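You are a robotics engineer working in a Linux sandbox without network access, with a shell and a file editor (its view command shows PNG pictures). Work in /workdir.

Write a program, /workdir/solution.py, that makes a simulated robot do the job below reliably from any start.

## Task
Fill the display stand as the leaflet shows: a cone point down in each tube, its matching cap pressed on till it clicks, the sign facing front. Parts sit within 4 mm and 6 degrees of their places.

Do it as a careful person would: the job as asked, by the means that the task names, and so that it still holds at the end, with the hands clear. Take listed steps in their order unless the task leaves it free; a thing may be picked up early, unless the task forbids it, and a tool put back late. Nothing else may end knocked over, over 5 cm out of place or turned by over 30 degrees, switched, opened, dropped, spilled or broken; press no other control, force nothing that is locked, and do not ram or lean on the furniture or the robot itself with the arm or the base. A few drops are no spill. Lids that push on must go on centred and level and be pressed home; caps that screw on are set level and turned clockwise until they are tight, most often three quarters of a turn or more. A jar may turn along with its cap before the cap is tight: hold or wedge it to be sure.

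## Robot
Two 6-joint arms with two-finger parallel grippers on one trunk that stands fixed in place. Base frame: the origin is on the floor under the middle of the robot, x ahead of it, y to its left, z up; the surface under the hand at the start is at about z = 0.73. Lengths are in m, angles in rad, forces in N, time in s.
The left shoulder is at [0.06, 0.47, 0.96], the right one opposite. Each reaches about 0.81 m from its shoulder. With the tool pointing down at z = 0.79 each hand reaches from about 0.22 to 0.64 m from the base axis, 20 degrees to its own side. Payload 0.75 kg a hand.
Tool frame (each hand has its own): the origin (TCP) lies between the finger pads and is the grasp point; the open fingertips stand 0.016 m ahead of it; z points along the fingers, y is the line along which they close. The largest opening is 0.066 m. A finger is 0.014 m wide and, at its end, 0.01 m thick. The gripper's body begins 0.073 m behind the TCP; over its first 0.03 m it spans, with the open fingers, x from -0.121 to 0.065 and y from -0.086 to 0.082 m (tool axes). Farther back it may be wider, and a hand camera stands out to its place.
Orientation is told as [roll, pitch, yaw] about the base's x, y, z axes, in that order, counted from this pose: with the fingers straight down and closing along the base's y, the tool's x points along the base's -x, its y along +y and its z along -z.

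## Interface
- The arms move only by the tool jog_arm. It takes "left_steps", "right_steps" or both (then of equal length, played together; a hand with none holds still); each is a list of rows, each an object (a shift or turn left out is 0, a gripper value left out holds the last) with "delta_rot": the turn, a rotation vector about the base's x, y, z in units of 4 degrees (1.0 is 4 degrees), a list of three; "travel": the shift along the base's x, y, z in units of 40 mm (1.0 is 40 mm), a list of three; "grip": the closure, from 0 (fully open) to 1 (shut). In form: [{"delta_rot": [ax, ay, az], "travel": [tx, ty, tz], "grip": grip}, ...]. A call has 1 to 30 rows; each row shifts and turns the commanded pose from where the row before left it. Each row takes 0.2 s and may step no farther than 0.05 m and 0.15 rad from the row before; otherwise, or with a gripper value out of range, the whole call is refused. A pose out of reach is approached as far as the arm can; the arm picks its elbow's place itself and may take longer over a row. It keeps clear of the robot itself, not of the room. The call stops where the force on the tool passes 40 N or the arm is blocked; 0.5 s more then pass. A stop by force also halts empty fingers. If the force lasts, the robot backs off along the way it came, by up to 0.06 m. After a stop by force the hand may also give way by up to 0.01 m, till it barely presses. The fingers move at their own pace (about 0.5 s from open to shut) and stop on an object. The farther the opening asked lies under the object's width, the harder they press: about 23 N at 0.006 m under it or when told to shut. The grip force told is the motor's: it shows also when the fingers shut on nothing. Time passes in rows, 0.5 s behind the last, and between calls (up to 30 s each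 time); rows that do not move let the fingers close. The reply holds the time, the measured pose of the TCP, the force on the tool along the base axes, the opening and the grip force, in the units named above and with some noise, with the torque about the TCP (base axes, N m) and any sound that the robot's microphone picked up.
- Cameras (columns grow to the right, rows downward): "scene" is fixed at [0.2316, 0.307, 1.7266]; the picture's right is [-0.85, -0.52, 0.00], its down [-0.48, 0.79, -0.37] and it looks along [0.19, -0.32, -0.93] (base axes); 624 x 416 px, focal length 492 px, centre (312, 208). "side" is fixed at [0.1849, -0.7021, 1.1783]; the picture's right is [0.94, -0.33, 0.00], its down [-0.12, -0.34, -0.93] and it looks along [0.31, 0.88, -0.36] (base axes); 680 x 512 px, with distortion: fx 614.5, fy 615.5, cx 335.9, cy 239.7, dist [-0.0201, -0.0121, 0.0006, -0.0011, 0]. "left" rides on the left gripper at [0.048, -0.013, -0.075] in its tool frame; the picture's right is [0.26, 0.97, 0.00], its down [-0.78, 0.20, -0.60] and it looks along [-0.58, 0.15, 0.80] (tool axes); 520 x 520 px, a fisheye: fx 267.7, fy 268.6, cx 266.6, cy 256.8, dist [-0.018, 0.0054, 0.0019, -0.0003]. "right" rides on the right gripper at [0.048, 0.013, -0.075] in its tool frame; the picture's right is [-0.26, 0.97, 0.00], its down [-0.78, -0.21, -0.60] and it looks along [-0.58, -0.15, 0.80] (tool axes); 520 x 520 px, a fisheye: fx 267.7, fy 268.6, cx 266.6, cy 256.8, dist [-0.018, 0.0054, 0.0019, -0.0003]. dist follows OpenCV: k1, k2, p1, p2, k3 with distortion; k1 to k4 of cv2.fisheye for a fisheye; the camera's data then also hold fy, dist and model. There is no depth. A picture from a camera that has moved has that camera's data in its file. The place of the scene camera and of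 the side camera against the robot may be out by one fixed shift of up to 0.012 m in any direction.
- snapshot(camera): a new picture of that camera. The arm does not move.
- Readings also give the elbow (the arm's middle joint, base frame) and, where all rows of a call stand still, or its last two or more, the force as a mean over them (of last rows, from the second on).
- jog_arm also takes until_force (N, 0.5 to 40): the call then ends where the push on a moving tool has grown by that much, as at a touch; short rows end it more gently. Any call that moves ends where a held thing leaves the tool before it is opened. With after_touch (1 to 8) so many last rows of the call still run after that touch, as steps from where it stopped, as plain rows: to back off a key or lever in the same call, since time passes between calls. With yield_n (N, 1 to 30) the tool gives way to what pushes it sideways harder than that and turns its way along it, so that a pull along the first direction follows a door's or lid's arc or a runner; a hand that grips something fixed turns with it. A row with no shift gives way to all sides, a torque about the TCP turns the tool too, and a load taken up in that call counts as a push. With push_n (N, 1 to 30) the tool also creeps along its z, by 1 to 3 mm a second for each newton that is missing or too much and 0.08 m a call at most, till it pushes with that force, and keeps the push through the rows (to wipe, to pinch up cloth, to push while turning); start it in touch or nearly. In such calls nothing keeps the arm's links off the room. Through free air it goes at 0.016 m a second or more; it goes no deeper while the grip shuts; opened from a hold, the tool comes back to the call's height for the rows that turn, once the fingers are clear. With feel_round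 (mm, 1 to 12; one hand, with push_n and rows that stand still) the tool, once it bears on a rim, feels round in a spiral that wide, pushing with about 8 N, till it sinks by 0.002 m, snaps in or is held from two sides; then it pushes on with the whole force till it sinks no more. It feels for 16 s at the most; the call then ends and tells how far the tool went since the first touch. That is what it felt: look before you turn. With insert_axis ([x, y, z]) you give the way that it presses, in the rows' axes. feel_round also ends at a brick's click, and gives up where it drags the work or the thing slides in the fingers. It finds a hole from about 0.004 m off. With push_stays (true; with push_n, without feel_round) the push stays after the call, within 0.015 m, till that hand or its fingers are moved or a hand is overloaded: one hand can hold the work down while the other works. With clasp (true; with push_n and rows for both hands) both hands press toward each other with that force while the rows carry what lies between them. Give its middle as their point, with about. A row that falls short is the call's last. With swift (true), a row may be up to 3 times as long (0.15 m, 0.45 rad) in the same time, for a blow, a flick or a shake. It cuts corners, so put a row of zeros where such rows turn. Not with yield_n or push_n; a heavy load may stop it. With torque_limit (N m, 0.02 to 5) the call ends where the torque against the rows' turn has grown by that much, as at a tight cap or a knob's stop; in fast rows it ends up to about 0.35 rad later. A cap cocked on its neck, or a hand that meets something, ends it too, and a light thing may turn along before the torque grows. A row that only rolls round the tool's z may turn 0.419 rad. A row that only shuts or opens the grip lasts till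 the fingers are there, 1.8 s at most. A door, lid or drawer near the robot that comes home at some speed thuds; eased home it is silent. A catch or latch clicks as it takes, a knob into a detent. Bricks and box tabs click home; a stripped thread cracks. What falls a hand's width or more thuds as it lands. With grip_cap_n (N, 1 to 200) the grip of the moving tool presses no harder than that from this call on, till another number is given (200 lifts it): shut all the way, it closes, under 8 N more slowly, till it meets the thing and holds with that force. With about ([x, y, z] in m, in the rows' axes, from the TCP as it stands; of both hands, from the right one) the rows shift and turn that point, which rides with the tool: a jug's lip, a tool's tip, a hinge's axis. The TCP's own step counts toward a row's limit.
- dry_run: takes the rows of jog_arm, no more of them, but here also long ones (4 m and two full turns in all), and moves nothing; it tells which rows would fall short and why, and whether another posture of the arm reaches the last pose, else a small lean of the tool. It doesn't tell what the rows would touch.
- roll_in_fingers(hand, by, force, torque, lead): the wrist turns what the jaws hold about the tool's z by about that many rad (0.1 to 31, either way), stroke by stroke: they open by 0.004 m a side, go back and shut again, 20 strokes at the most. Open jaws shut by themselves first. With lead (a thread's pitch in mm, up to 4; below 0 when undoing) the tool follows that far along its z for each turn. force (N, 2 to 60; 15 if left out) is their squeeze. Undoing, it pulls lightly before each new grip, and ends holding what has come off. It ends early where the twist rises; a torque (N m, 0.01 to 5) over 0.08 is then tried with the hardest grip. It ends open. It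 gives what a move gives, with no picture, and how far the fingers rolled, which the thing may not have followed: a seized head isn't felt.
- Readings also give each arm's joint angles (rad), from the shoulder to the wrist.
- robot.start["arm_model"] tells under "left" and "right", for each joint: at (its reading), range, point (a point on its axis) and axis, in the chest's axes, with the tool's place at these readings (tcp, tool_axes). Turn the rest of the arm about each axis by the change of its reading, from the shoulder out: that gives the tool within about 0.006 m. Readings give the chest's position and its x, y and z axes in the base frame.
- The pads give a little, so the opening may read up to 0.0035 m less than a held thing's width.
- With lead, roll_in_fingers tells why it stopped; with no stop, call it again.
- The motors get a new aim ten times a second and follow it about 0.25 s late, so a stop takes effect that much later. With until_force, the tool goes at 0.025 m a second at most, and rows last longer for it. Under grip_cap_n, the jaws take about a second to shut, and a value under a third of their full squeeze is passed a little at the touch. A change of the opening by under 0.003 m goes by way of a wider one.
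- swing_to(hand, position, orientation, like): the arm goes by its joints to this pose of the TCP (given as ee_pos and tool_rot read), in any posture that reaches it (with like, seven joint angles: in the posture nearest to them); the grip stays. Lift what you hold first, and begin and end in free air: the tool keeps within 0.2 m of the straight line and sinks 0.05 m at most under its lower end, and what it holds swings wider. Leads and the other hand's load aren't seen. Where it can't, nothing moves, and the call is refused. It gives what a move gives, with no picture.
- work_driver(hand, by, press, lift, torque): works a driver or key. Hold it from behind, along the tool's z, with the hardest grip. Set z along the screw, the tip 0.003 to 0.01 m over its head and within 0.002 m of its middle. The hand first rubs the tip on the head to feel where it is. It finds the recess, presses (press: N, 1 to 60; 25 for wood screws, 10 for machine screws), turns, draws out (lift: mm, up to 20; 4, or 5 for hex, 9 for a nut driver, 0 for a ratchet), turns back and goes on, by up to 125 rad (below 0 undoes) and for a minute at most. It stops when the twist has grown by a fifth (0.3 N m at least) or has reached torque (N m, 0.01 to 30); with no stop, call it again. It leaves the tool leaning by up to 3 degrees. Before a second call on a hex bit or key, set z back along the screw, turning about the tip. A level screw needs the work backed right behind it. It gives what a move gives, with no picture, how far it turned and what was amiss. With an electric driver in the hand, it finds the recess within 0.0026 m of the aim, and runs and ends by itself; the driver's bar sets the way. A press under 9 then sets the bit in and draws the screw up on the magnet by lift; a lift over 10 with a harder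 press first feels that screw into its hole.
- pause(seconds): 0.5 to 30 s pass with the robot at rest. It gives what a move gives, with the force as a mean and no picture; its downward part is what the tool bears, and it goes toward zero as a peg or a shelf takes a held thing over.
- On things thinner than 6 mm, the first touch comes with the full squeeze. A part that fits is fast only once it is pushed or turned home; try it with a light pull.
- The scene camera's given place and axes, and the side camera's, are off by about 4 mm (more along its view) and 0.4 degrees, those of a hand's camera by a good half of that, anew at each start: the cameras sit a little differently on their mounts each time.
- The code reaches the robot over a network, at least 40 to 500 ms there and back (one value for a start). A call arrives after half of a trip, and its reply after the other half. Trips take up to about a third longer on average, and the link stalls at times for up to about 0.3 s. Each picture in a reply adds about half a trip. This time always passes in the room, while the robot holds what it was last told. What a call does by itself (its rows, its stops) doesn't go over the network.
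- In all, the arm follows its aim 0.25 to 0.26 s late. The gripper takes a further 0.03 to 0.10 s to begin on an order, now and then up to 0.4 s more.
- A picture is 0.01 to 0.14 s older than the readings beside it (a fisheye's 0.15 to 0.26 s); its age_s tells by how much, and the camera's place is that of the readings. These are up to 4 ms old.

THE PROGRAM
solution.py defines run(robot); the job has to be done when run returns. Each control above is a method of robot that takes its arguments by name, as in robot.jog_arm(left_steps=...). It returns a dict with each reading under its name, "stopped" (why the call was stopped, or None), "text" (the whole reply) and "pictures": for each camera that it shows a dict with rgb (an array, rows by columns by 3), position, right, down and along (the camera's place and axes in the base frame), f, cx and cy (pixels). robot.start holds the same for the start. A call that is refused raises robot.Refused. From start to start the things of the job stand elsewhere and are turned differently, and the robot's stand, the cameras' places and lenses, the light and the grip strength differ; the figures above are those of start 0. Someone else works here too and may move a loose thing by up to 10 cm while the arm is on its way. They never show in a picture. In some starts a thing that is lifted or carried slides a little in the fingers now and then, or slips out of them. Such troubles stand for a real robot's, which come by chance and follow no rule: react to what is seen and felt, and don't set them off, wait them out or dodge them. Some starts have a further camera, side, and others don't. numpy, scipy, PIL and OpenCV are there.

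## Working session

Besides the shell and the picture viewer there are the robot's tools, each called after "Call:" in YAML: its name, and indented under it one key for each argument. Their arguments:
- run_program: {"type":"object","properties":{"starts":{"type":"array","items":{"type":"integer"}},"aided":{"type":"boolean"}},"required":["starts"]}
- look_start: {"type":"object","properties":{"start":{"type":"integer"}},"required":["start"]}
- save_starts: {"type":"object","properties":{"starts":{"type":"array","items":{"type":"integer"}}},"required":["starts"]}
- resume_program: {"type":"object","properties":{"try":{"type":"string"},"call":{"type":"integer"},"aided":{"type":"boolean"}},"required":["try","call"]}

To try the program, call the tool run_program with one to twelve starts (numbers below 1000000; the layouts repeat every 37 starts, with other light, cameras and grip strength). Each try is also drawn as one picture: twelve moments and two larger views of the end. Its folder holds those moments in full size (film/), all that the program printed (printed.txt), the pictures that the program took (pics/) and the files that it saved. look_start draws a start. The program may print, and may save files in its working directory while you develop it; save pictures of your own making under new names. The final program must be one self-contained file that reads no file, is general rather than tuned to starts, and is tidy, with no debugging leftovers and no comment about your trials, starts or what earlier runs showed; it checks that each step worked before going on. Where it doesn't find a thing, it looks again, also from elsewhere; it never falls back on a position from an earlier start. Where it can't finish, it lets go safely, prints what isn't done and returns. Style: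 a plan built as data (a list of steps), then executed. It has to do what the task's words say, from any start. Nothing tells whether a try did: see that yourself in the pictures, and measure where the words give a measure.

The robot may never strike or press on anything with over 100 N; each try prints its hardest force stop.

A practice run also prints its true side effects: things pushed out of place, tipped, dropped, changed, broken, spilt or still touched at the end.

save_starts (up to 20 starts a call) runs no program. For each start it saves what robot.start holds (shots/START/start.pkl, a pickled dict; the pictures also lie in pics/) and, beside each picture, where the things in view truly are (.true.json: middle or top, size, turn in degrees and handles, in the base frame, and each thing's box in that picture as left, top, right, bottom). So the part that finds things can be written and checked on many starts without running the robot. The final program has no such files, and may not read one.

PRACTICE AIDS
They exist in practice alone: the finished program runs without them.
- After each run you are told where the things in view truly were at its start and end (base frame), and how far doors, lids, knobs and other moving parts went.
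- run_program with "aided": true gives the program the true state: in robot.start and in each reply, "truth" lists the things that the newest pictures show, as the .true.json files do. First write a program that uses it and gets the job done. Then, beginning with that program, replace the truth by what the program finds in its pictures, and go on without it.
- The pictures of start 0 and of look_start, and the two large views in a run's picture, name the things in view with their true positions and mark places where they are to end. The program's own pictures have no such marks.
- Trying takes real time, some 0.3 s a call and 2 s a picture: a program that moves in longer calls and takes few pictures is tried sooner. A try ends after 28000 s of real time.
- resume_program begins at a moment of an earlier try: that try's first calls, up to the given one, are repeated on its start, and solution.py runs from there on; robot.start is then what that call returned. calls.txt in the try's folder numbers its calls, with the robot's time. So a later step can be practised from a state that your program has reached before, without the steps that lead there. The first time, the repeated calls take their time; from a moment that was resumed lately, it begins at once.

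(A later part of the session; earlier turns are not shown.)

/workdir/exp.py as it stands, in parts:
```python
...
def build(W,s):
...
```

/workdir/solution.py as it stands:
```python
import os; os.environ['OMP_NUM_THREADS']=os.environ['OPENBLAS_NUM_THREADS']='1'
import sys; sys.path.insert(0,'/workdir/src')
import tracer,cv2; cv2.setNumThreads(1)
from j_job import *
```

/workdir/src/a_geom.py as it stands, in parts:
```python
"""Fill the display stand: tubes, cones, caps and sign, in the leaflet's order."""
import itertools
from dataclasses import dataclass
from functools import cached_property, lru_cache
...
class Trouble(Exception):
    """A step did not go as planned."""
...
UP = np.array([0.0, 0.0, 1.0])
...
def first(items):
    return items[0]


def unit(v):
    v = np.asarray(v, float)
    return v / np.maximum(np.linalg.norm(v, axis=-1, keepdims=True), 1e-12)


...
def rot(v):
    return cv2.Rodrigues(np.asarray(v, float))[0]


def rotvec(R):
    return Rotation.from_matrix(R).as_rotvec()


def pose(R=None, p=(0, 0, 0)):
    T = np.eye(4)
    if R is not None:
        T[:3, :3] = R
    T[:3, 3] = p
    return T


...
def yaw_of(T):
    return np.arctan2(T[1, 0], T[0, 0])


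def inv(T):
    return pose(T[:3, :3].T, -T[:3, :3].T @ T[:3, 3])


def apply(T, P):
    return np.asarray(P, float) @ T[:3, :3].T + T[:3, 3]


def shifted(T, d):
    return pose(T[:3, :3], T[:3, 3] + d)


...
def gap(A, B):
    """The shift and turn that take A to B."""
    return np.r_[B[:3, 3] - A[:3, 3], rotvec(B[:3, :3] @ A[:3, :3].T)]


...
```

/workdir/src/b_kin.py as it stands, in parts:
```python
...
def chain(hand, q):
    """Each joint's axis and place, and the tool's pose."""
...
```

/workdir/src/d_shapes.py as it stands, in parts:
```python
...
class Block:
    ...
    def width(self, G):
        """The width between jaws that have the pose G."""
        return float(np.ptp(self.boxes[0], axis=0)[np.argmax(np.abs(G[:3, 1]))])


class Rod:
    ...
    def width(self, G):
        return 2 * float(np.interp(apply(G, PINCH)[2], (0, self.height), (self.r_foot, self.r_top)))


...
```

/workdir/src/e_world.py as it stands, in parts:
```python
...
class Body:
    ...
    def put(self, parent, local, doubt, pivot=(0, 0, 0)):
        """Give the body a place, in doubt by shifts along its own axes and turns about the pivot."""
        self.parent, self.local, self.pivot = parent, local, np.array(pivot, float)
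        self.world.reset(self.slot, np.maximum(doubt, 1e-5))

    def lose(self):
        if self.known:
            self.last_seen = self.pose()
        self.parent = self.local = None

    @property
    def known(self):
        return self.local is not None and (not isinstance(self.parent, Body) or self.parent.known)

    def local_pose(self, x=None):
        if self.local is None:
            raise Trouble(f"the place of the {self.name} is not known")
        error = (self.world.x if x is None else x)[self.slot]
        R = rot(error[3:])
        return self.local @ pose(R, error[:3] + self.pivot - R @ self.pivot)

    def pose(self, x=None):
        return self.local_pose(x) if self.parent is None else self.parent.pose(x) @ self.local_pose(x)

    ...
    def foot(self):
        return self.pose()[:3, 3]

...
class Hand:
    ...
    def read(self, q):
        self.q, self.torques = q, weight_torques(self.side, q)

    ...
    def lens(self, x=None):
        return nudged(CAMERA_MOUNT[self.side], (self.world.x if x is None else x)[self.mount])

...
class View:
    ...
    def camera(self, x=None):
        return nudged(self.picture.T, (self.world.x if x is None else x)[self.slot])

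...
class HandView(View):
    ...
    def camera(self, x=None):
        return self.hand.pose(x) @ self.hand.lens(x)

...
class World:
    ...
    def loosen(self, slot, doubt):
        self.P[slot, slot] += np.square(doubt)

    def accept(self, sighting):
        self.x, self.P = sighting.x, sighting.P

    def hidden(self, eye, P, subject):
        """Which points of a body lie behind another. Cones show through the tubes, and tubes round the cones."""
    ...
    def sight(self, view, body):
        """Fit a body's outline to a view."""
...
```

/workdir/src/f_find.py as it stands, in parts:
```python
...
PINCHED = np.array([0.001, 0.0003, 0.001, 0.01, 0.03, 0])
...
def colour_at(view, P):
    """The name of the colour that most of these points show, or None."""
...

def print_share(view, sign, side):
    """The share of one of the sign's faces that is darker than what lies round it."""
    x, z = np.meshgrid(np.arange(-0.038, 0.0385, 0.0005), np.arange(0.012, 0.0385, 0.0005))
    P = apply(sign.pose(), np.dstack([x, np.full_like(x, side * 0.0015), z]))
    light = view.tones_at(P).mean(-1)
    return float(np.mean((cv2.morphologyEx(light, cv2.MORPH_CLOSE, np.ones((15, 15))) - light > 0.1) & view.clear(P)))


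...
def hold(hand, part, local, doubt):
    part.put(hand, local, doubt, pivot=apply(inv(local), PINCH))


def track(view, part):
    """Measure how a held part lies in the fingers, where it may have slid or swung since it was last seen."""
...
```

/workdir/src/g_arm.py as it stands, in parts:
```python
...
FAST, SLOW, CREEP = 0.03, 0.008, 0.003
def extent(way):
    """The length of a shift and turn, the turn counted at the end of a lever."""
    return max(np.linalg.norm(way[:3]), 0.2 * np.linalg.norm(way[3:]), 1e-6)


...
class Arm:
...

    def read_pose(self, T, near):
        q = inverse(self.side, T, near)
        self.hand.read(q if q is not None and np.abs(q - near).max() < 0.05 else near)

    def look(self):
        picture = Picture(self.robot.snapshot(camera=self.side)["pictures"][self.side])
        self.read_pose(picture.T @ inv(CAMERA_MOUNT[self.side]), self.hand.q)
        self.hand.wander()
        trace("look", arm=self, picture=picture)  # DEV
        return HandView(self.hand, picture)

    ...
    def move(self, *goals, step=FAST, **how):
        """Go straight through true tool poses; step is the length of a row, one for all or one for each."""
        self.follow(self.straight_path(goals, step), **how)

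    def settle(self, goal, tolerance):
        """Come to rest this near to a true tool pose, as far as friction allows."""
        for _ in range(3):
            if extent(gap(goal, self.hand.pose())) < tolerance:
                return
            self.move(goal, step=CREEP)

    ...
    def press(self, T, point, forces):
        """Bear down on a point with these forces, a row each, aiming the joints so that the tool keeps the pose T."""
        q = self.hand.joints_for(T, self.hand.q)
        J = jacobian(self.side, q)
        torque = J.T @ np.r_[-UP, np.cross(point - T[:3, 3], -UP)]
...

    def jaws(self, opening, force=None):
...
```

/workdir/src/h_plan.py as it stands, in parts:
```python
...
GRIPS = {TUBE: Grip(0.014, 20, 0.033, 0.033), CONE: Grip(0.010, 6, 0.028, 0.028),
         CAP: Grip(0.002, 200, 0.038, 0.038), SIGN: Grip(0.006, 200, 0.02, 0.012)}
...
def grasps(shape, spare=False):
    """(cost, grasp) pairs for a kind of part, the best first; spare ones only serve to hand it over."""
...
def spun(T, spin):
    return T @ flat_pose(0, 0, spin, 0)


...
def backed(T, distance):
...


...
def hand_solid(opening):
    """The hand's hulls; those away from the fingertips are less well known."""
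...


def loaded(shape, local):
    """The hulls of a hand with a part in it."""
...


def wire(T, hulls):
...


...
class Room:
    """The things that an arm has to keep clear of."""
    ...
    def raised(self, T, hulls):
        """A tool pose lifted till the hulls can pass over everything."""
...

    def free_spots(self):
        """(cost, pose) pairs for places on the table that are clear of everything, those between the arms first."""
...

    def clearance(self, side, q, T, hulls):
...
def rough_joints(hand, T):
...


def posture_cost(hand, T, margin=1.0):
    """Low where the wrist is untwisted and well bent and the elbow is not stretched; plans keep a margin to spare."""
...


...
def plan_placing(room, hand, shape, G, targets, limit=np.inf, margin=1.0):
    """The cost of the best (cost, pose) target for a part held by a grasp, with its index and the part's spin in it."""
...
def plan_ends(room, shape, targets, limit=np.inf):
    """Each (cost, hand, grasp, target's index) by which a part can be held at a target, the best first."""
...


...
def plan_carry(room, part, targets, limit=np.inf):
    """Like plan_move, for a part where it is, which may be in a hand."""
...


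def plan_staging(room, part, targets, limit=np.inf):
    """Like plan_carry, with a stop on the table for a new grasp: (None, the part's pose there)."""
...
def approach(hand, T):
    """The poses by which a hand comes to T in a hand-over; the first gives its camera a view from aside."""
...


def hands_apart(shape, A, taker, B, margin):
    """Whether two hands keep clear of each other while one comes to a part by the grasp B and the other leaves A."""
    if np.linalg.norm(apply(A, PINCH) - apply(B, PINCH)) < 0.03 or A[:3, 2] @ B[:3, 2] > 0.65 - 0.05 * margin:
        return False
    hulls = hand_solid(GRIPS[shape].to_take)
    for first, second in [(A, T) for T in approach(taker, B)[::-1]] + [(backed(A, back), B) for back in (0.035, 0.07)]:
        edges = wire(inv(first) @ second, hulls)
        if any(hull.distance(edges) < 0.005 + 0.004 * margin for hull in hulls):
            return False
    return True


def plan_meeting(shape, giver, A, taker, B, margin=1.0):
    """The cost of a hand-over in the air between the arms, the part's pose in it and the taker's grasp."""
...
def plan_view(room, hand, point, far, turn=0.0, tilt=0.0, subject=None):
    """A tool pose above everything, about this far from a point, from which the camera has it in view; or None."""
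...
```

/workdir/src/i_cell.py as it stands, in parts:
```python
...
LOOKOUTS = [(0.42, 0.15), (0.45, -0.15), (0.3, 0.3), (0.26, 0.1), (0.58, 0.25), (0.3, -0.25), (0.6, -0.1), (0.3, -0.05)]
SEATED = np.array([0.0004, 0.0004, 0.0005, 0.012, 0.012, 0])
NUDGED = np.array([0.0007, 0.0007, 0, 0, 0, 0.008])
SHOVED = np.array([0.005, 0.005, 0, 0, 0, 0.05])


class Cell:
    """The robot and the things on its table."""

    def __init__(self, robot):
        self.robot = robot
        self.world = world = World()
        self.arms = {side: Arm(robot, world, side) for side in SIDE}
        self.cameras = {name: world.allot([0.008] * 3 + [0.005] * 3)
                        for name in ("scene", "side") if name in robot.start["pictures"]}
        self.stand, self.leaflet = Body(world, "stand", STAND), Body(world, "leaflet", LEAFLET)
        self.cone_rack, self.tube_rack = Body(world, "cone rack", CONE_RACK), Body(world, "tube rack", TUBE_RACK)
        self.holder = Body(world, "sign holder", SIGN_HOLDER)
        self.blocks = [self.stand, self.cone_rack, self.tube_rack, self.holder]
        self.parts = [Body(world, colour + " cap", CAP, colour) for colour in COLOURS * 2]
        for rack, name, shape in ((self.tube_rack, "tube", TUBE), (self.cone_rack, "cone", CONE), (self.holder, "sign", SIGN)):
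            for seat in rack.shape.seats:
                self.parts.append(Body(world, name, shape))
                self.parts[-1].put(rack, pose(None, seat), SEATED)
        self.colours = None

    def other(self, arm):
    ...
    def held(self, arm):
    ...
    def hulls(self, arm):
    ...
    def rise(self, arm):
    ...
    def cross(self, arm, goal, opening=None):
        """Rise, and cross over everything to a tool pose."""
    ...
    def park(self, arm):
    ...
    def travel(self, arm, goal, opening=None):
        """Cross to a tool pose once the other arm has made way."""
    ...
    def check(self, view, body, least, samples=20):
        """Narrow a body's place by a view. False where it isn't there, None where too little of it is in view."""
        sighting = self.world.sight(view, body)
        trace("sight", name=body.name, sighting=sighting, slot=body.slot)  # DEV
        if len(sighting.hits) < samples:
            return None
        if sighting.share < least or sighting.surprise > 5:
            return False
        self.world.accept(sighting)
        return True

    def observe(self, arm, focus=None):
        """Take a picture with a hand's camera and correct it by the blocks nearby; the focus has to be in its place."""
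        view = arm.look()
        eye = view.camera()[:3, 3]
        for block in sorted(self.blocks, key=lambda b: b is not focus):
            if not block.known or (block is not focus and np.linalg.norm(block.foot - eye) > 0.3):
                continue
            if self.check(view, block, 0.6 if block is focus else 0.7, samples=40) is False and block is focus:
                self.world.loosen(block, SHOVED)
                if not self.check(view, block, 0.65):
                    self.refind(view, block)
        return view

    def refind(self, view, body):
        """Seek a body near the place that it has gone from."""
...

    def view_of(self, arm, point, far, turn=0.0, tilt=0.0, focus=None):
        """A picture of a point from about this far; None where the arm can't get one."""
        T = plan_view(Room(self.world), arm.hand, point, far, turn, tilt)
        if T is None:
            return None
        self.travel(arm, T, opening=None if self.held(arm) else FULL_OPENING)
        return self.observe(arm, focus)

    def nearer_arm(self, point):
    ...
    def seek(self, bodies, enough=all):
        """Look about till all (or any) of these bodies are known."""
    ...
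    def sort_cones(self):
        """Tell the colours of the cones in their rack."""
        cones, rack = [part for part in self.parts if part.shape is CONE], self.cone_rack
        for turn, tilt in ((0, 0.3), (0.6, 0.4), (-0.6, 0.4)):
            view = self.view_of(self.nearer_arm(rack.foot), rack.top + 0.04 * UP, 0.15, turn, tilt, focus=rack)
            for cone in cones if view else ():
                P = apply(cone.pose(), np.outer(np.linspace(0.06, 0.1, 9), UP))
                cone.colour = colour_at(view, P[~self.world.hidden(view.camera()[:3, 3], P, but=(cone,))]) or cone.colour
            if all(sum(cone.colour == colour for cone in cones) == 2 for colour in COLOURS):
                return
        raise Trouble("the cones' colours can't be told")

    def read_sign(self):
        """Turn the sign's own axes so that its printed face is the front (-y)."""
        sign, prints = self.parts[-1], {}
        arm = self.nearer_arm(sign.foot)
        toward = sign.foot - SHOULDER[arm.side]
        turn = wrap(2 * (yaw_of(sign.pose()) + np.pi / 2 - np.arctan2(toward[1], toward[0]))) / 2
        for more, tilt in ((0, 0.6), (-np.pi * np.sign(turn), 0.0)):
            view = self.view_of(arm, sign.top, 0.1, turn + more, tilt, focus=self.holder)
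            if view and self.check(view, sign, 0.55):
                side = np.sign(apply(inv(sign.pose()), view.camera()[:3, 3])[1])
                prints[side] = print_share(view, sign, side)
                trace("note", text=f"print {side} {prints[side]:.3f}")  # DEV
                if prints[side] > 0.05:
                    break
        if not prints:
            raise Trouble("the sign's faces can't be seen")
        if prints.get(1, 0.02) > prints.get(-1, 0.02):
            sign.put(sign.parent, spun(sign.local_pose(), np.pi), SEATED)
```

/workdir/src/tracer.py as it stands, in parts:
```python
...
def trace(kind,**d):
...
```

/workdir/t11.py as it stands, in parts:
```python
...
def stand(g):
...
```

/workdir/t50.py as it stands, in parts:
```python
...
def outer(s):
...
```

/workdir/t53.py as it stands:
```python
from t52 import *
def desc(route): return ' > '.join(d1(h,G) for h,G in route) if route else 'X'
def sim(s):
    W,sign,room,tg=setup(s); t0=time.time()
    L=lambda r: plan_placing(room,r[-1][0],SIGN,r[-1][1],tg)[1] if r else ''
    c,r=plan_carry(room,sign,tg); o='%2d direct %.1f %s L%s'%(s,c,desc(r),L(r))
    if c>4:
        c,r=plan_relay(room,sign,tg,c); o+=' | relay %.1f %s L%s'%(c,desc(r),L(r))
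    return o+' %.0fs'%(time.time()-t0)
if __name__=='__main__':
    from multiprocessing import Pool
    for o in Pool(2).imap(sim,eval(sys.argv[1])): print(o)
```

```bash
cd /workdir && python - <<'EOF'
def sub(path, old, new):
    s=open(path).read()
    assert s.count(old)==1, (path, s.count(old), old[:60])
    open(path,'w').write(s.replace(old,new))
sub('src/h_plan.py','''    for first, second in [(A, T) for T in approach(taker, B)[::-1]] + [(backed(A, back), B) for back in (0.035, 0.07)]:
        edges = wire(inv(first) @ second, hulls)''','''    for giving, taking in [(A, T) for T in approach(taker, B)[::-1]] + [(backed(A, back), B) for back in (0.035, 0.07)]:
        edges = wire(inv(giving) @ taking, hulls)''')

C='src/i_cell.py'
sub(C,'''SEATED = np.array([0.0004, 0.0004, 0.0005, 0.012, 0.012, 0])
NUDGED = np.array([0.0007, 0.0007, 0, 0, 0, 0.008])
SHOVED = np.array([0.005, 0.005, 0, 0, 0, 0.05])

''','''NUDGED = np.array([0.0007, 0.0007, 0, 0, 0, 0.008])
SHOVED = np.array([0.005, 0.005, 0, 0, 0, 0.05])


def rest(part, base, place):
    """Note a part in a seat, with the play that it has there."""
    if part.shape is CONE and base.shape is TUBE:
        part.put(base, place, [0.001, 0.001, 0.0005, 0.03, 0.03, 0], pivot=CONE.height * UP)
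    else:
        lean = 0.004 if part.shape is TUBE else 0.012
        part.put(base, place, [0.0004, 0.0004, 0.0005, lean, lean, 0])

''')
sub(C,"self.parts[-1].put(rack, pose(None, seat), SEATED)\n        self.colours = None","rest(self.parts[-1], rack, pose(None, seat))\n        self.sign, self.colours = self.parts[-1], None")
sub(C,"if sighting.share < least or sighting.surprise > 5:","if sighting.contour_share < least or sighting.surprise > 5:")
sub(C,'''            if self.check(view, block, 0.6 if block is focus else 0.7, samples=40) is False and block is focus:
                self.world.loosen(block, SHOVED)
                if not self.check(view, block, 0.65):
                    self.refind(view, block)
''','''            if self.check(view, block, 0.7, samples=40) is False and block is focus:
                self.world.loosen(block.slot, SHOVED)
                self.world.loosen(arm.hand.stray, 4 * arm.hand.stray_doubt)
                if not self.check(view, block, 0.7):
                    self.refind(view, block)
''')
sub(C,'''    def view_of(self, arm, point, far, turn=0.0, tilt=0.0, focus=None):
        """A picture of a point from about this far; None where the arm can't get one."""
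        T = plan_view(Room(self.world), arm.hand, point, far, turn, tilt)
        if T is None:
            return None
        self.travel(arm, T, opening=None if self.held(arm) else FULL_OPENING)
        return self.observe(arm, focus)
''','''    def view_of(self, arm, point, far, turn=0.0, tilt=0.0, focus=None, subject=None):
        """A picture of a point from about this far; None where the arm can't get one."""
        T = plan_view(Room(self.world), arm.hand, point, far, turn, tilt, subject)
        if T is None:
            return None
        self.travel(arm, T, opening=None if self.held(arm) else FULL_OPENING)
        return self.observe(arm, focus)

    def arms_near(self, part):
        return sorted(self.arms.values(), key=lambda arm: np.linalg.norm(arm.hand.pose()[:3, 3] - part.top))

    def close_views(self, part, focus, tilt):
        """Pictures of a part from several sides, by the hand that is nearer to it first."""
        for arm, turn in itertools.product(self.arms_near(part), (0.0, 0.7, -0.7)):
            view = self.view_of(arm, part.top, 0.1, turn, tilt, focus, subject=part)
            if view:
                yield view
''')
sub(C,'''                P = apply(cone.pose(), np.outer(np.linspace(0.06, 0.1, 9), UP))
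                cone.colour = colour_at(view, P[~self.world.hidden(view.camera()[:3, 3], P, but=(cone,))]) or cone.colour
''','''                cone.colour = cone_colour(view, cone) or cone.colour
''')
sub(C,"sign, prints = self.parts[-1], {}","sign, prints = self.sign, {}")
sub(C,"sign.put(sign.parent, spun(sign.local_pose(), np.pi), SEATED)","rest(sign, sign.parent, spun(sign.local_pose(), np.pi))")
sub('src/f_find.py','''def print_share(''','''def cone_colour(view, cone):
    P = apply(cone.pose(), np.outer(np.linspace(0.06, 0.1, 9), UP))
    return colour_at(view, P[~view.world.hidden(view.camera()[:3, 3], P, cone)])


def print_share(''')
EOF
cat > src/j_job.py <<'EOF'
from i_cell import *  # DEV

# ---------------------------------------------------------- handling parts

HOLE_DEPTH, SLOT_DEPTH, SLOT_WIDTH, SIGN_THICKNESS = 0.0278, 0.01, 0.0042, 0.003
CONE_IN_TUBE, CAP_ON_TUBE = pose(None, 0.004 * UP), pose(None, 0.108 * UP)
SIGN_IN_STAND = pose(None, [0, -0.049, 0.006])
CONE_PLACES = [(20 * more, pose(None, (0.036 + more) * UP)) for more in (0, 0.012, 0.024, 0.036)]
SIGN_PLACES = [(cost, SIGN_IN_STAND @ pose(rot([lean, 0, 0]), 0.037 * UP) @ pose(None, -0.033 * UP))
               for cost, lean in ((0, 0.0), (0.2, 0.1), (0.5, 0.2), (1.0, 0.3), (2.0, 0.4), (4.0, 0.5))]


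def lean_of(T):
    return rotvec(T[:3, :3])[0]


def targets(base, places):
    return [(cost, base.pose() @ place) for cost, place in places]


@dataclass
class Carry:
    """A held part and the place, in another body's axes, that it is on its way to."""
    arm: Arm
    part: Body
    base: Body
    place: np.ndarray

    def aim(self, up=0.0, aside=0.0):
        """The tool pose that has the part this high over its place."""
        return shifted(self.base.pose() @ self.place @ inv(self.part.local_pose()), up * UP + aside)

    def slant(self):
        """How far the line of sight from the place to the camera goes aside for each length that it rises."""
        way = (self.aim() @ self.arm.hand.lens())[:3, 3] - (self.base.pose() @ self.place)[:3, 3]
        return way * [1, 1, 0] / max(way[2], np.linalg.norm(way[:2]) / 0.7)

    def probes(self, lead):
        """Where to try a part at a mouth. A load pushes the hand aside, so it begins on the side that leads it in."""
        give = self.arm.give(self.part.foot)
        if self.part.shape is SIGN:
            along, across = self.base.pose()[:3, :2].T
            give, across = (give @ across) * across, np.sign(give @ across) * across
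            steps = [(0, 0), (0, -1), (1.8, 0), (-1.8, 0), (0, 1), (3.6, 0), (-3.6, 0)]
        else:
            along = unit(self.slant())
            across = np.cross(UP, along)
            steps = [(0, 0), (1.3, 0), (-1.3, 0), (2.6, 0), (0, 1.2), (0, -1.2), (-2.6, 0)]
        return [-lead * give + 0.001 * (a * along + b * across) for a, b in steps]

    def offset(self):
        return self.part.foot - (self.base.pose() @ self.place)[:3, 3]

    def height(self):
        return self.offset()[2]


class Job(Cell):
    def __init__(self, robot):
        super().__init__(robot)
        self.placed = {}

    def fetch(self, shape, colour, base, places):
        """Get a loose part of this kind into a hand that can bring it to one of some (cost, place) pairs on a base."""
        loose = [p for p in self.parts if p.shape is shape and p.colour == colour and p not in self.placed.values()]
        self.seek([b for b in self.blocks if b is self.stand or any(part.parent is b for part in self.parts)])
        self.seek(loose, any)
        loose = [p for p in loose if isinstance(p.parent, Hand)] or [p for p in loose if p.known]
        cost, part, route = np.inf, None, None
        for plan in (plan_carry, plan_staging if shape is CAP else plan_relay):
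            for candidate in loose if cost > 4 else ():
                found = plan(Room(self.world, (candidate,)), candidate, targets(base, places), cost)
                if found[0] < cost:
                    (cost, route), part = found, candidate
        if part is None:
            raise Trouble("no part can be brought to its place")
        trace("note", text=f"fetch {part.name} cost {cost:.2f} " + " > ".join(f"{h.side} tilt {np.degrees(np.arccos(-G[2, 2])):.0f} at {(apply(G, PINCH) * 1000).round()}" if h else f"table {G[:2, 3].round(2)}" for h, G in route))  # DEV
        for hand, G in route:
            if hand is None:
                self.set_down(part, [(0, G)])
            elif not isinstance(part.parent, Hand):
                self.take(self.arms[hand.side], part, G)
            elif part.parent is not hand:
                self.hand_over(self.arms[hand.side], part, G)
        return part

    def take(self, arm, part, G):
        """Pick a part up by the grasp G, after looking at it from above."""
        grip, rack = GRIPS[part.shape], part.parent
        self.travel(arm, Room(self.world).raised(part.pose() @ G, hand_solid(grip.to_take)), opening=grip.to_take)
        self.spot(arm, part)
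        if arm.hand.pose()[2, 3] > (part.pose() @ G)[2, 3] + 0.06:
            arm.move(shifted(part.pose() @ G, 0.03 * UP))
            self.spot(arm, part)
        T = part.pose() @ G
        arm.move(shifted(T, 0.022 * UP), T, step=[FAST, SLOW])
        arm.settle(T, 0.0015)
        self.shut_on(arm, part, G)
        if rack:
            self.world.loosen(rack.slot, NUDGED)
        T = arm.hand.pose()
        arm.move(shifted(T, 0.03 * UP), Room(self.world).raised(T, self.hulls(arm)), step=[SLOW, FAST])
        self.feel(part)

    def spot(self, arm, part):
        """Make sure of the place of a part that is to be taken."""
        view = self.observe(arm, part.parent)
        if part.parent is not None:
            self.check(view, part, 0.55)
        elif not self.check(view, part, 0.7):
            self.refind(view, part)

    def shut_on(self, arm, part, G):
        """Shut the jaws on a part: they centre it and set it square to them."""
        arm.jaws(0, GRIPS[part.shape].force)
        if not -0.004 < arm.hand.opening - part.shape.width(G) < 0.002:
            arm.jaws(GRIPS[part.shape].to_take)
            raise Trouble(f"the jaws have missed the {part.name}")
        pinch = apply(inv(arm.hand.pose()) @ part.pose() @ G, PINCH)
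        local = shifted(inv(G), (pinch - PINCH) * [1, 0, 1])
        hold(arm.hand, part, local if part.shape is SIGN else spun(local, np.arctan2(-G[0, 1], G[1, 1])), PINCHED)

    def feel(self, part):
        """The jaws' opening must still be the part's width."""
        if part.parent.opening < max(part.shape.width(inv(part.local_pose())) - 0.005, 0.001):
            part.lose()
            raise Trouble(f"the {part.name} has slipped out of the hand")

    def watch(self, part, focus=None):
        """Feel and see how a held part lies in the fingers; returns the view."""
        self.feel(part)
        view = self.observe(self.arms[part.parent.side], focus)
        track(view, part)
        return view

    def hand_over(self, taker, part, G):
        """Pass a held part to the other hand, in the air between the arms."""
        giver, grip = self.other(taker), GRIPS[part.shape]
        self.watch(part)
        _, T, G = plan_meeting(part.shape, giver.hand, inv(part.local_pose()), taker.hand, G, margin=0.0)
        if G is None:
            raise Trouble("the hands can't meet")
        self.travel(giver, T @ inv(part.local_pose()))
        self.watch(part)
        self.cross(taker, approach(taker.hand, part.pose() @ G)[0], opening=FULL_OPENING)
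        leaver = taker
        try:
            for stage in (1, 2):
                if not track(taker.look(), part):
                    raise Trouble(f"the {part.name} is not seen in the other hand")
                taker.move(approach(taker.hand, part.pose() @ G)[stage], step=SLOW, opening=grip.to_take)
            self.shut_on(taker, part, G)
            leaver = giver
        finally:
            leaver.jaws(grip.to_take)
            leaver.move(backed(leaver.hand.pose(), 0.07), step=2 * SLOW)
        self.park(giver)

    def set_down(self, part, spots):
        """Set a held part down on the best of some (cost, pose) spots of the table."""
        arm, room = self.arms[part.parent.side], Room(self.world)
        _, index, spin = plan_placing(room, arm.hand, part.shape, inv(part.local_pose()), spots, margin=0.0)
        if index is None:
            raise Trouble(f"there is no room to set the {part.name} down")
        place = spun(spots[index][1], spin)
        self.travel(arm, room.raised(place @ inv(part.local_pose()), self.hulls(arm)))
        self.watch(part)
        T = place @ inv(part.local_pose())
        arm.move(shifted(T, 0.012 * UP), shifted(T, -0.002 * UP), step=[FAST, CREEP], touching=True)
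        arm.jaws(GRIPS[part.shape].to_let_go)
        part.put(None, place, [0.003, 0.003, 0, 0, 0, 0])
        arm.move(shifted(arm.hand.pose(), 0.035 * UP), step=SLOW)

    def bring(self, part, base, places):
        """Carry a held part over the best of some (cost, place) pairs on a base, as it now lies in the fingers."""
        arm = self.arms[part.parent.side]
        for _ in range(3):
            room, local = Room(self.world), part.local_pose()
            _, index, spin = plan_placing(room, arm.hand, part.shape, inv(local), targets(base, places), margin=0.0)
            if index is None:
                break
            carry = Carry(arm, part, base, spun(places[index][1], spin))
            self.travel(arm, room.raised(carry.aim(), self.hulls(arm)))
            self.line_up(carry)
            if extent(gap(inv(local), inv(part.local_pose()))) < 0.008:
                return carry
        raise Trouble(f"the {part.name} has slid in the fingers")

    def line_up(self, carry):
        """Measure the held part and what it goes into."""
        view = self.watch(carry.part, self.stand)
        if carry.base is not self.stand:
            self.check(view, carry.base, 0.6)

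    def enter(self, carry, mouth, inside, lead=0.0, slant=0.0):
        """Lower a part past a mouth, which lies this high over its place; try beside it where it catches on the rim."""
        for aside in carry.probes(lead):
            def over(height):
                return carry.aim(mouth + height, aside + height * slant)
            carry.arm.move(over(0.012))
            self.line_up(carry)
            carry.arm.move(over(0.004), over(max(inside - mouth, -0.01) / 3), carry.aim(inside), step=CREEP, touching=True)
            trace("note", text=f"{carry.part.name} entered {(carry.offset() * 1000).round(1)} mouth {mouth * 1000:.1f} inside {inside * 1000:.1f} aside {(aside * 1000).round(1)} slant {np.round(slant, 2)}")  # DEV
            self.feel(carry.part)
            if carry.height() < (mouth + inside) / 2:
                return
        raise Trouble(f"the {carry.part.name} catches on the rim")

    def sink(self, carry, mouth):
        """Lower a rod, by sight along the line of sight, into a hole whose mouth lies this high over its place."""
        self.enter(carry, mouth, mouth - 0.015, lead=0.0015 * (carry.part.shape is TUBE), slant=carry.slant())
        self.line_up(carry)
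        trace("note", text=f"seen {(carry.offset() * 1000).round(1)}")  # DEV
        if np.linalg.norm(carry.offset()[:2]) > TUBE.r_top or carry.height() > mouth - 0.005:
            raise Trouble(f"the {carry.part.name} has missed its hole")
        carry.arm.move(carry.aim(), step=1.5 * SLOW, touching=True)
        trace("note", text=f"down {(carry.offset() * 1000).round(1)}")  # DEV

    def let_go(self, carry, seat, place):
        """Open the jaws, draw back and note the part in its place."""
        arm, part = carry.arm, carry.part
        arm.jaws(GRIPS[part.shape].to_let_go)
        rest(part, carry.base, place)
        self.placed[part.shape, seat] = part
        self.world.loosen(self.stand.slot, NUDGED)
        arm.move(shifted(arm.hand.pose(), 0.035 * UP), step=SLOW)

    def set_tube(self, seat):
        places = [(0, pose(None, STAND.seats[seat]))]
        carry = self.bring(self.fetch(TUBE, None, self.stand, places), self.stand, places)
        self.sink(carry, HOLE_DEPTH)
        self.let_go(carry, seat, places[0][1])

    def set_cone(self, seat):
        tube = self.placed[TUBE, seat]
        carry = self.bring(self.fetch(CONE, self.colours[seat], tube, CONE_PLACES), tube, CONE_PLACES)
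        self.sink(carry, TUBE.height - carry.place[2, 3])
        self.let_go(carry, seat, CONE_IN_TUBE)

    def set_cap(self, seat):
        tube, places = self.placed[TUBE, seat], [(0, CAP_ON_TUBE)]
        carry = self.bring(self.fetch(CAP, self.colours[seat], tube, places), tube, places)
        arm, force = carry.arm, 0
        arm.sounds = ""
        self.enter(carry, TUBE.height - CAP_ON_TUBE[2, 3], 0.002, lead=0.001)
        while not arm.clicked and force < 25 and carry.height() > -0.006:
            arm.press(carry.aim(), tube.top, force + np.array([1.5, 3.5, 5]))
            force += 5
            trace("note", text=f"press {force}: {(gap(carry.aim(), arm.hand.pose()) * 1000).round(1)} {arm.sounds}")  # DEV
        arm.press(arm.hand.pose(), tube.top, [force / 2, 0, -2])
        if not arm.clicked:
            raise Trouble("the cap has not clicked")
        self.let_go(carry, seat, CAP_ON_TUBE)

    def set_sign(self, seat):
        """The hand leans forward, away from the tubes: the sign's foot goes into the slot aslant, and is then set upright."""
        upright = self.bring(self.fetch(SIGN, None, self.stand, SIGN_PLACES), self.stand, SIGN_PLACES)
        arm, lean = upright.arm, lean_of(upright.place)
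        wedged = SLOT_DEPTH - 0.0015 - (SLOT_WIDTH - SIGN_THICKNESS * np.cos(lean)) / np.tan(max(lean, 0.15))
        aslant = SIGN_IN_STAND @ pose(rot([lean, 0, 0]), [0, 0.001 * lean, wedged])
        self.enter(Carry(arm, self.sign, self.stand, aslant), SLOT_DEPTH - wedged, 0.0, lead=0.002)
        T = upright.aim()
        rest(self.sign, self.stand, SIGN_IN_STAND)
        self.placed[SIGN, seat] = self.sign
        self.erect_sign(arm, T, lean)

    def erect_sign(self, arm, T, lean):
        """Cage the sign's top edge between the fingertips, bring it over the slot by the tool pose T, and let go."""
        arm.jaws(SIGN_THICKNESS + 0.002 + 0.011 * np.tan(lean))
        arm.move(T, step=CREEP / 2)
        arm.jaws(GRIPS[SIGN].to_let_go)
        self.world.loosen(self.stand.slot, NUDGED)
        arm.move(shifted(arm.hand.pose(), 0.03 * UP), step=CREEP)

    def straighten_sign(self, error):
        """Come down astride a sign that lies askew in its slot, and set it right."""
        room = Room(self.world, (self.sign,))
        ends = plan_ends(room, SIGN, targets(self.stand, SIGN_PLACES))
        if not ends:
            raise Trouble("no hand can reach the sign")
        _, hand, G, index = ends[0]
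        arm, place = self.arms[hand.side], SIGN_PLACES[index][1]

        def tool(*shift):
            return self.stand.pose() @ shifted(place @ G, np.add(shift, 0.002 * UP))

        astride = -0.03 * error[3]
        self.travel(arm, room.raised(tool(0, astride, 0), self.hulls(arm)), opening=GRIPS[SIGN].to_let_go + 0.003)
        self.observe(arm, self.stand)
        arm.move(tool(0, astride, 0.025))
        self.observe(arm, self.stand)
        arm.move(tool(0, astride, 0), step=CREEP, touching=True)
        if abs(error[4]) > 0.06:
            arm.jaws(0, force=3)
            arm.move(tool(0.005 * np.sign(error[4]), 0, 0), step=CREEP / 2, touching=True)
        self.erect_sign(arm, tool(0, 0, 0), lean_of(place))

    def measure_sign(self):
        """How far the sign lies from its place, or None: it may lean in the slot, or rest on one of its ends."""
        for view in self.close_views(self.sign, self.stand, tilt=0.1):
            fits = []
            for lean, slope in itertools.product((0, 0.15, -0.15), (0, 0.11, -0.11)):
                local = SIGN_IN_STAND @ pose(rot([lean, slope, 0]), [-0.02 * slope, 0.004 * lean, 0.045 * abs(slope)])
                self.sign.put(self.stand, local, [0.001 + 0.02 * abs(slope), 0.0004, 0.0005, 0.04, 0.01, 0.005])
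                sighting = self.world.sight(view, self.sign)
                fits.append((sighting.score - 0.5 * sighting.surprise ** 2 - 30 * abs(slope), local, sighting))
            _, self.sign.local, sighting = max(fits, key=first)
            trace("sight", name="sign in slot", sighting=sighting, slot=self.sign.slot)  # DEV
            if len(sighting.hits) >= 60 and sighting.share > 0.6:
                self.world.accept(sighting)
                return gap(SIGN_IN_STAND, self.sign.local_pose())
        return None

    def sign_stands(self):
        for _ in range(4):
            error = self.measure_sign()
            trace("note", text=f"sign error {None if error is None else (error * 1000).round(1)}")  # DEV
            if error is None or np.abs(error[3:5]).max() < 0.06:
                return error is not None
            self.straighten_sign(error)
        raise Trouble("the sign won't stand upright")

    def is_seen(self, part):
        """Whether a part shows in its place on the stand, from where the nearer hand is or else from other sides."""
        here = self.observe(self.arms_near(part)[0], self.stand)
        return any(self.check(view, part, 0.55) or (part.shape is CONE and cone_colour(view, part) == part.colour)
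                   for view in itertools.chain([here], self.close_views(part, self.stand, tilt=0.5)))

    def install(self, shape, seat):
        """Bring a part of this kind to a seat of the stand, and see that it is there."""
        if (shape, seat) not in self.placed:
            {TUBE: self.set_tube, CONE: self.set_cone, CAP: self.set_cap, SIGN: self.set_sign}[shape](seat)
        self.seek([self.stand])
        part = self.placed[shape, seat]
        if not (self.sign_stands() if shape is SIGN else self.is_seen(part)):
            self.placed.pop((shape, seat)).lose()
            raise Trouble(f"the {part.name} is not in its place")

    def seat_order(self, side):
        """The lower tier before the upper, each from the far end, so that the hand passes over the least."""
        far = np.linalg.norm(apply(self.stand.pose(), STAND.seats) - SHOULDER[side], axis=1)
        return sorted(range(len(far)), key=lambda seat: (STAND.seats[seat, 2], -far[seat]))

    def recover(self):
        for arm in self.arms.values():
            with contextlib.suppress(Trouble):
                self.rise(arm)

    def empty_hands(self):
        for part in self.parts:
            if isinstance(part.parent, Hand):
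                self.set_down(part, Room(self.world).free_spots())


# ---------------------------------------------------------------- the plan

ATTEMPTS = 5


@dataclass
class Step:
    label: str
    action: object
    args: tuple = ()


def opening_steps(job):
    return [Step("find the things and read the leaflet", job.survey)] + [
        Step(f"learn the {side} arm's errors", job.calibrate, (side,)) for side in ("right", "left")]


def filling_steps(job):
    colours = job.colours
    return ([Step(f"stand a tube in hole {k + 1}", job.install, (TUBE, k)) for k in job.seat_order("left")]
            + [Step("tell the cones' colours", job.sort_cones)]
            + [Step(f"put a {colours[k]} cone in tube {k + 1}", job.install, (CONE, k)) for k in job.seat_order("right")]
            + [Step(f"press a {colours[k]} cap on tube {k + 1}", job.install, (CAP, k)) for k in job.seat_order("left")]
            + [Step("tell the sign's front", job.read_sign), Step("stand the sign in its slot", job.install, (SIGN, 0))])


def closing_steps(job):
    return [Step("set down what is still held", job.empty_hands), Step("take the hands clear", job.park_both)]


def attempt(job, step):
    """Try a step till it has worked; False where it never does."""
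    trace("note", text="== " + step.label)  # DEV
    for _ in range(ATTEMPTS):
        try:
            step.action(*step.args)
            return True
        except (Trouble, np.linalg.LinAlgError) as trouble:
            print(f"{step.label}: {trouble}")
            trace("note", text=f"TROUBLE {trouble}")  # DEV
            job.recover()
    return False


def execute(job, steps):
    """Take steps in their order, up to one that can't be done; returns those that are left."""
    return list(itertools.dropwhile(lambda step: attempt(job, step), steps))


def run(robot):
    job = Job(robot)
    left = execute(job, opening_steps(job))
    left = left + [Step("fill the stand", None)] if left else execute(job, filling_steps(job))
    left += [step for step in closing_steps(job) if not attempt(job, step)]
    print("not done: " + "; ".join(step.label for step in left) if left else "done")
EOF
python - <<'EOF'
def sub(path, old, new):
    s=open(path).read()
    assert s.count(old)==1, (path, s.count(old), old[:60])
    open(path,'w').write(s.replace(old,new))
sub('/workdir/src/a_geom.py','import itertools\n','import contextlib\nimport itertools\n')
sub('/workdir/src/g_arm.py','''    def read_pose(self, T, near):''','''    @property
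    def clicked(self):
        """Whether a cap has been heard to snap on, and not to pop off since."""
        return self.sounds.rfind("snap") > self.sounds.rfind("pop")

    def read_pose(self, T, near):''')
sub('/workdir/src/j_job.py','''            if extent(gap(inv(local), inv(part.local_pose()))) < 0.008:''','''            if extent(gap(inv(local), inv(part.local_pose())) * [1, 1, 1, 0.2, 0.2, 0.2]) < 0.004:''')
EOF
cat > build.py <<'EOF'
import glob,re,sys
out=[]
for f in sorted(glob.glob('/workdir/src/[a-z]_*.py')):
    L=[l for l in open(f).read().splitlines() if not l.rstrip().endswith('# DEV')]
    out.append('\n'.join(L).strip('\n'))
s='\n\n\n'.join(out)+'\n'
s=re.sub(r'\n{4,}','\n\n\n',s)
assert 'trace(' not in s and 'DEV' not in s
open(sys.argv[1] if len(sys.argv)>1 else '/workdir/solution.py','w').write(s)
print(len(s.splitlines()),'lines, longest',max(map(len,s.splitlines())))
EOF
python build.py /tmp/final.py && python -c "
import sys; sys.path.insert(0,'/tmp'); import final; print('ok')"; python -m pyflakes /tmp/final.py 2>&1 | head; grep -h "heard" runs/019_start108/log.txt | sort | uniq -c
```

```text
2187 lines, longest 127
ok
python3.13: No module named pyflakes
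      1    heard pop stopped None
      7    heard snap stopped None
```

```bash
cd /workdir && cat > t54.py <<'EOF'
from exp import *
import builtins; builtins.trace=lambda *a,**k:None
from j_job import *
def d1(h,G): return '%s%d'%(h.side[0],round(np.degrees(np.arccos(-G[2,2])))) if h else 'T%s'%G[:2,3].round(2)
def sim(s):
    W=World(); B=build(W,s); S=B['stand']; o='%2d'%s; t0=time.time()
    for k,t in enumerate(B['tubes']): t.put(S,pose(None,STAND.seats[k]),np.zeros(6))
    for b in B['cones']: b.lose()
    for cap in B['caps']:
        for k in (0,5):
            room=Room(W,(cap,)); tg=targets(B['tubes'][k],[(0,CAP_ON_TUBE)])
            c,r=plan_carry(room,cap,tg)
            if c>4:
                o+=' (%.1f)'%c
                c2,r2=plan_staging(room,cap,tg,c)
                if c2<c: c,r=c2,r2
            o+=' %.1f:%s'%(c,'>'.join(d1(*x) for x in r) if r else 'X')
    return o+' %.0fs'%(time.time()-t0)
if __name__=='__main__':
    from multiprocessing import Pool
    for o in Pool(2).imap(sim,eval(sys.argv[1])): print(o)
EOF
timeout 550 python t54.py "range(37)"; timeout 200 python t53.py "[0,14]"
```

```text
 0 0.5:l10 0.5:l5 0.7:l10 0.5:l5 1s
 1 0.6:l5 0.4:l0 1.0:l5 0.5:l0 1s
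 2 1.4:l20 2.2:r30 1.6:l20 (4.5) 4.5:l50 29s
 3 1.2:l5 1.1:l5 0.5:l0 0.5:l0 1s
 4 0.6:l10 2.1:l30 0.5:l5 2.2:l30 2s
 5 1.5:l20 1.5:l20 0.6:l5 0.6:l5 2s
 6 0.8:l10 0.8:l10 0.4:l0 0.7:l5 1s
 7 2.0:l25 1.9:l25 0.6:l0 0.6:l0 2s
 8 0.7:l10 1.6:l20 0.9:l10 1.7:l20 2s
 9 0.4:l0 0.9:l10 0.4:l0 0.9:l10 1s
10 (inf) inf:X (inf) inf:X 0.4:l0 0.4:l0 116s
11 1.5:l20 1.4:l20 0.4:l0 1.3:l15 3s
12 0.4:l0 1.6:l20 0.4:l0 1.6:l20 2s
13 3.2:l40 1.4:r25 3.3:l40 2.5:l30 4s
14 2.4:l30 1.3:l20 2.4:l30 1.2:l20 3s
15 1.4:l20 0.5:l5 1.4:l20 0.5:l5 2s
16 0.7:l5 0.7:l5 0.4:l0 0.4:l0 2s
17 0.8:l10 0.8:l10 0.4:l0 0.4:l0 2s
18 2.5:l30 2.4:l30 2.1:l25 2.0:l25 5s
19 0.9:l10 0.8:l5 0.8:l10 0.7:l10 2s
20 0.5:l5 0.4:l0 0.9:l5 0.5:l0 1s
21 3.4:l30 0.6:l5 3.3:l30 0.5:l10 3s
22 1.0:l15 0.4:l0 1.3:l15 0.4:l0 2s
23 1.7:l25 (inf) 5.3:l5>T[ 0.31 -0.02]>r35 1.7:l25 (inf) 5.4:l10>T[ 0.31 -0.02]>r35 56s
24 0.6:l5 2.0:l25 0.4:l5 1.9:l25 2s
25 0.4:l0 0.8:l5 0.4:l0 0.5:l10 1s
26 1.3:l20 1.2:r20 1.0:l5 2.2:l25 3s
27 0.4:l0 0.4:l0 0.4:l0 0.4:l0 1s
28 0.5:l5 1.6:l20 0.6:l0 1.7:l20 2s
29 0.8:l10 1.7:r30 0.9:l10 2.8:l35 2s
30 0.7:l15 2.6:l35 1.0:l15 2.7:l35 3s
31 1.6:l20 0.4:l0 1.7:l20 0.4:l0 2s
32 1.2:l15 0.4:l0 1.3:l15 0.4:l0 2s
33 0.5:l0 0.9:l10 0.9:l0 1.3:l10 2s
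34 2.0:l25 1.9:l25 0.4:l0 0.6:l5 3s
35 0.5:l5 0.8:l15 0.5:l5 0.8:l15 2s
36 0.7:l5 0.4:l5 1.2:l10 0.8:l0 1sTraceback (most recent call last):
  File "/workdir/t53.py", line 1, in <module>
    from t52 import *
  File "/workdir/t52.py", line 3, in <module>
    from j_job import SIGN_IN_STAND,SIGN_LEANS
ImportError: cannot import name 'SIGN_LEANS' from 'j_job' (/workdir/src/j_job.py). Did you mean: 'SIGN_PLACES'?
```

```bash
cd /workdir && sed -i 's/from j_job import SIGN_IN_STAND,SIGN_LEANS/from j_job import */; s/    tg=\[(cost, S.pose()@SIGN_IN_STAND.*/    tg=targets(S,SIGN_PLACES)/' t52.py && cat > t55.py <<'EOF'
from t54 import *
s=int(sys.argv[1]); W=World(); B=build(W,s); S=B['stand']
for k,t in enumerate(B['tubes']): t.put(S,pose(None,STAND.seats[k]),np.zeros(6))
for b in B['cones']: b.lose()
for b in W.bodies:
    if b.parent is None: print(b.name,b.foot.round(3),round(np.degrees(yaw_of(b.pose()))))
cap=B['caps'][0]; room=Room(W,(cap,))
for h in room.hands:
  for c,G in sorted(grasps(CAP),key=lambda g:np.arctan2(g[1][0,2],-g[1][2,2])):
    o=[]
    for sp in SPINS:
        T=spun(cap.pose(),sp)@G
        if posture_cost(h,T)<99: o.append((round(1000*room.clearance(h.side,rough_joints(h,T),T,hand_solid(.038))),round(np.degrees(sp)),posture_cost(h,room.raised(T,loaded(CAP,inv(G))))<99))
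    if o: print(h.side,round(np.degrees(np.arctan2(G[0,2],-G[2,2]))),sorted(o)[::-1][:4])
EOF
python t55.py 10; python -c "
import cv2; im=cv2.imread('/workdir/shots/10/pics/000_scene.png'); cv2.imwrite('/workdir/v/m.png',cv2.resize(im,None,fx=1.5,fy=1.5))" || ls shots/10/pics
```

```text
stand [0.365 0.074 0.73 ] -3
tube rack [0.52  0.102 0.73 ] -94
cone rack [ 0.381 -0.1    0.73 ] -78
holder [ 0.503 -0.299  0.73 ] -75
cap [0.236 0.057 0.73 ] 0
cap [0.415 0.257 0.73 ] 0
left -60 [(-47, 84, np.True_), (-47, 72, np.True_), (-47, 60, np.True_), (-47, 48, np.True_)]
left -55 [(-34, 84, np.True_), (-34, 72, np.True_), (-34, 60, np.True_), (-34, 48, np.True_)]
left -50 [(-21, 72, np.True_), (-21, 60, np.True_), (-21, 48, np.True_), (-22, 36, np.True_)]
left -45 [(-17, 60, np.True_), (-19, 48, np.True_), (-20, 72, np.True_), (-20, -12, np.True_)]
left -40 [(-18, 60, np.True_), (-19, 48, np.True_), (-19, -12, np.True_), (-20, 72, np.True_)]
left -35 [(-16, 72, np.True_), (-19, -12, np.True_), (-19, -24, np.True_), (-20, 60, np.True_)]
left -30 [(-16, -12, np.True_), (-17, -24, np.True_), (-18, 72, np.True_), (-18, -72, np.True_)]
left -25 [(-11, -12, np.True_), (-13, -24, np.True_), (-17, 48, np.True_), (-17, -36, np.True_)]
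left -20 [(-10, -12, np.True_), (-11, -36, np.True_), (-13, 48, np.True_), (-13, -24, np.True_)]
left -15 [(-4, -36, np.True_), (-9, -24, np.True_), (-11, 48, np.True_), (-12, -12, np.True_)]
left -10 [(-4, -24, np.True_), (-4, -36, np.True_), (-12, 48, np.True_), (-12, -48, np.True_)]
left -5 [(-4, -24, np.True_), (-6, -36, np.True_), (-13, -12, np.True_), (-17, 48, np.True_)]
left 0 [(-10, -24, np.True_), (-12, -36, np.True_), (-13, -12, np.True_), (-17, -120, np.True_)]
left 5 [(-9, 168, np.True_), (-9, 156, np.True_), (-9, -120, np.True_), (-9, -132, np.True_)]
left 10 [(-1, 156, np.True_), (-1, -132, np.True_), (-1, -144, np.True_), (-4, 144, np.True_)]
left 15 [(2, -144, np.True_), (-4, 144, np.True_), (-4, -132, np.True_), (-6, 156, np.True_)]
left 20 [(-5, -144, np.True_), (-9, 144, np.True_), (-10, 156, np.True_), (-11, -132, np.True_)]
left 25 [(-10, -144, np.True_), (-13, 156, np.True_), (-13, -156, np.True_), (-14, 168, np.True_)]
left 30 [(-13, 156, np.True_), (-14, -144, np.True_), (-14, -156, np.True_), (-15, 168, np.True_)]
left 35 [(-14, -108, np.True_), (-17, 156, np.True_), (-19, 168, np.True_), (-20, 144, np.True_)]
left 40 [(-18, -108, np.True_), (-19, 168, np.True_), (-20, 156, np.True_), (-20, -120, np.True_)]
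left 45 [(-16, -120, np.True_), (-19, -132, np.True_), (-20, 168, np.True_), (-20, -108, np.True_)]
left 50 [(-17, -120, np.True_), (-19, -132, np.True_), (-20, -96, np.True_), (-20, -108, np.True_)]
left 55 [(-17, -132, np.True_), (-18, -108, np.True_), (-20, -120, np.True_), (-22, -144, np.True_)]
left 60 [(-20, -108, np.True_), (-20, -120, np.True_), (-20, -132, np.True_), (-22, -144, np.True_)]
left 65 [(-20, -120, np.True_), (-21, -132, np.True_), (-25, -156, np.True_), (-26, -144, np.True_)]
left 70 [(-20, -120, np.True_), (-23, -132, np.True_), (-23, -156, np.True_), (-26, -144, np.True_)]
left 75 [(-24, -120, np.True_), (-24, -132, np.True_), (-26, -144, np.True_), (-100, 0, np.True_)]
left 80 [(-33, -132, np.True_), (-33, -144, np.True_), (-115, 0, np.True_), (-115, -12, np.True_)]
right -60 [(-47, -48, np.True_), (-47, -60, np.True_), (-47, -72, np.True_), (-47, -84, np.True_)]
right -55 [(-34, -36, np.True_), (-34, -48, np.True_), (-34, -60, np.True_), (-34, -72, np.True_)]
right -50 [(-21, -36, np.True_), (-21, -72, np.True_), (-23, -48, np.True_), (-23, -84, np.True_)]
right -45 [(-12, -72, np.True_), (-20, -36, np.True_), (-24, -84, np.True_), (-27, -48, np.True_)]
right -40 [(-14, -72, np.True_), (-20, -24, np.True_), (-20, -36, np.True_), (-20, -48, np.True_)]
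right -35 [(-13, -60, np.True_), (-16, -72, np.True_), (-19, -24, np.True_), (-20, -36, np.True_)]
right -30 [(-17, -24, np.True_), (-18, -72, np.True_), (-19, -60, np.True_), (-20, -36, np.True_)]
right -25 [(-11, -12, np.True_), (-13, -24, np.True_), (-17, -36, np.True_), (-19, -60, np.True_)]
right -20 [(-10, -12, np.True_), (-11, -36, np.True_), (-13, -24, np.True_), (-19, -60, np.True_)]
right -15 [(-4, -36, np.True_), (-9, -24, np.True_), (-12, -12, np.True_), (-15, -48, np.True_)]
right -10 [(-4, -24, np.True_), (-4, -36, np.True_), (-12, -48, np.True_), (-13, -12, np.True_)]
right -5 [(-4, -24, np.True_), (-6, -36, np.True_), (-13, -12, np.True_), (-17, 48, False)]
right 0 [(-10, -24, np.True_), (-12, -36, np.True_), (-13, -12, np.True_), (-18, 168, np.True_)]
right 5 [(-9, 168, np.True_), (-9, 156, np.True_), (-9, -132, np.True_), (-9, -144, np.True_)]
right 10 [(-1, 156, np.True_), (-4, 144, np.True_), (-8, -180, np.True_), (-9, -168, False)]
right 15 [(-4, 144, np.True_), (-6, 156, np.True_), (-12, 132, np.True_), (-14, 168, np.True_)]
right 20 [(-9, 144, np.True_), (-10, 156, np.True_), (-15, 168, np.True_), (-19, 132, np.True_)]
right 25 [(-13, 156, np.True_), (-14, 168, np.True_), (-16, 144, np.True_), (-19, 120, np.True_)]
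right 30 [(-13, 156, np.True_), (-19, 144, np.True_), (-19, 132, np.True_), (-19, 120, np.True_)]
right 35 [(-15, 120, np.True_), (-17, 156, np.True_), (-17, 108, np.True_), (-20, 144, np.True_)]
right 40 [(-13, 120, np.True_), (-15, 108, np.True_), (-20, 156, np.True_), (-20, 144, np.True_)]
right 45 [(-5, 120, np.True_), (-13, 108, np.True_), (-15, 132, np.True_), (-20, 144, np.True_)]
right 50 [(-5, 120, np.True_), (-11, 108, np.True_), (-13, 132, np.True_), (-19, 144, np.True_)]
right 55 [(-5, 120, np.True_), (-9, 108, np.True_), (-12, 132, np.True_), (-18, 144, np.True_)]
right 60 [(-5, 120, np.True_), (-7, 108, np.True_), (-12, 132, np.True_), (-23, 96, np.True_)]
right 65 [(-7, 120, np.True_), (-7, 108, np.True_), (-12, 132, np.True_), (-22, 96, np.True_)]
right 70 [(-16, 132, np.True_), (-16, 120, np.True_), (-16, 108, np.True_), (-21, 96, np.True_)]
right 75 [(-24, 120, np.True_), (-24, 108, np.True_), (-96, 36, np.True_), (-101, 24, np.True_)]
right 80 [(-33, 120, np.True_), (-33, 108, np.True_), (-107, 36, np.True_), (-113, 24, np.True_)]
```

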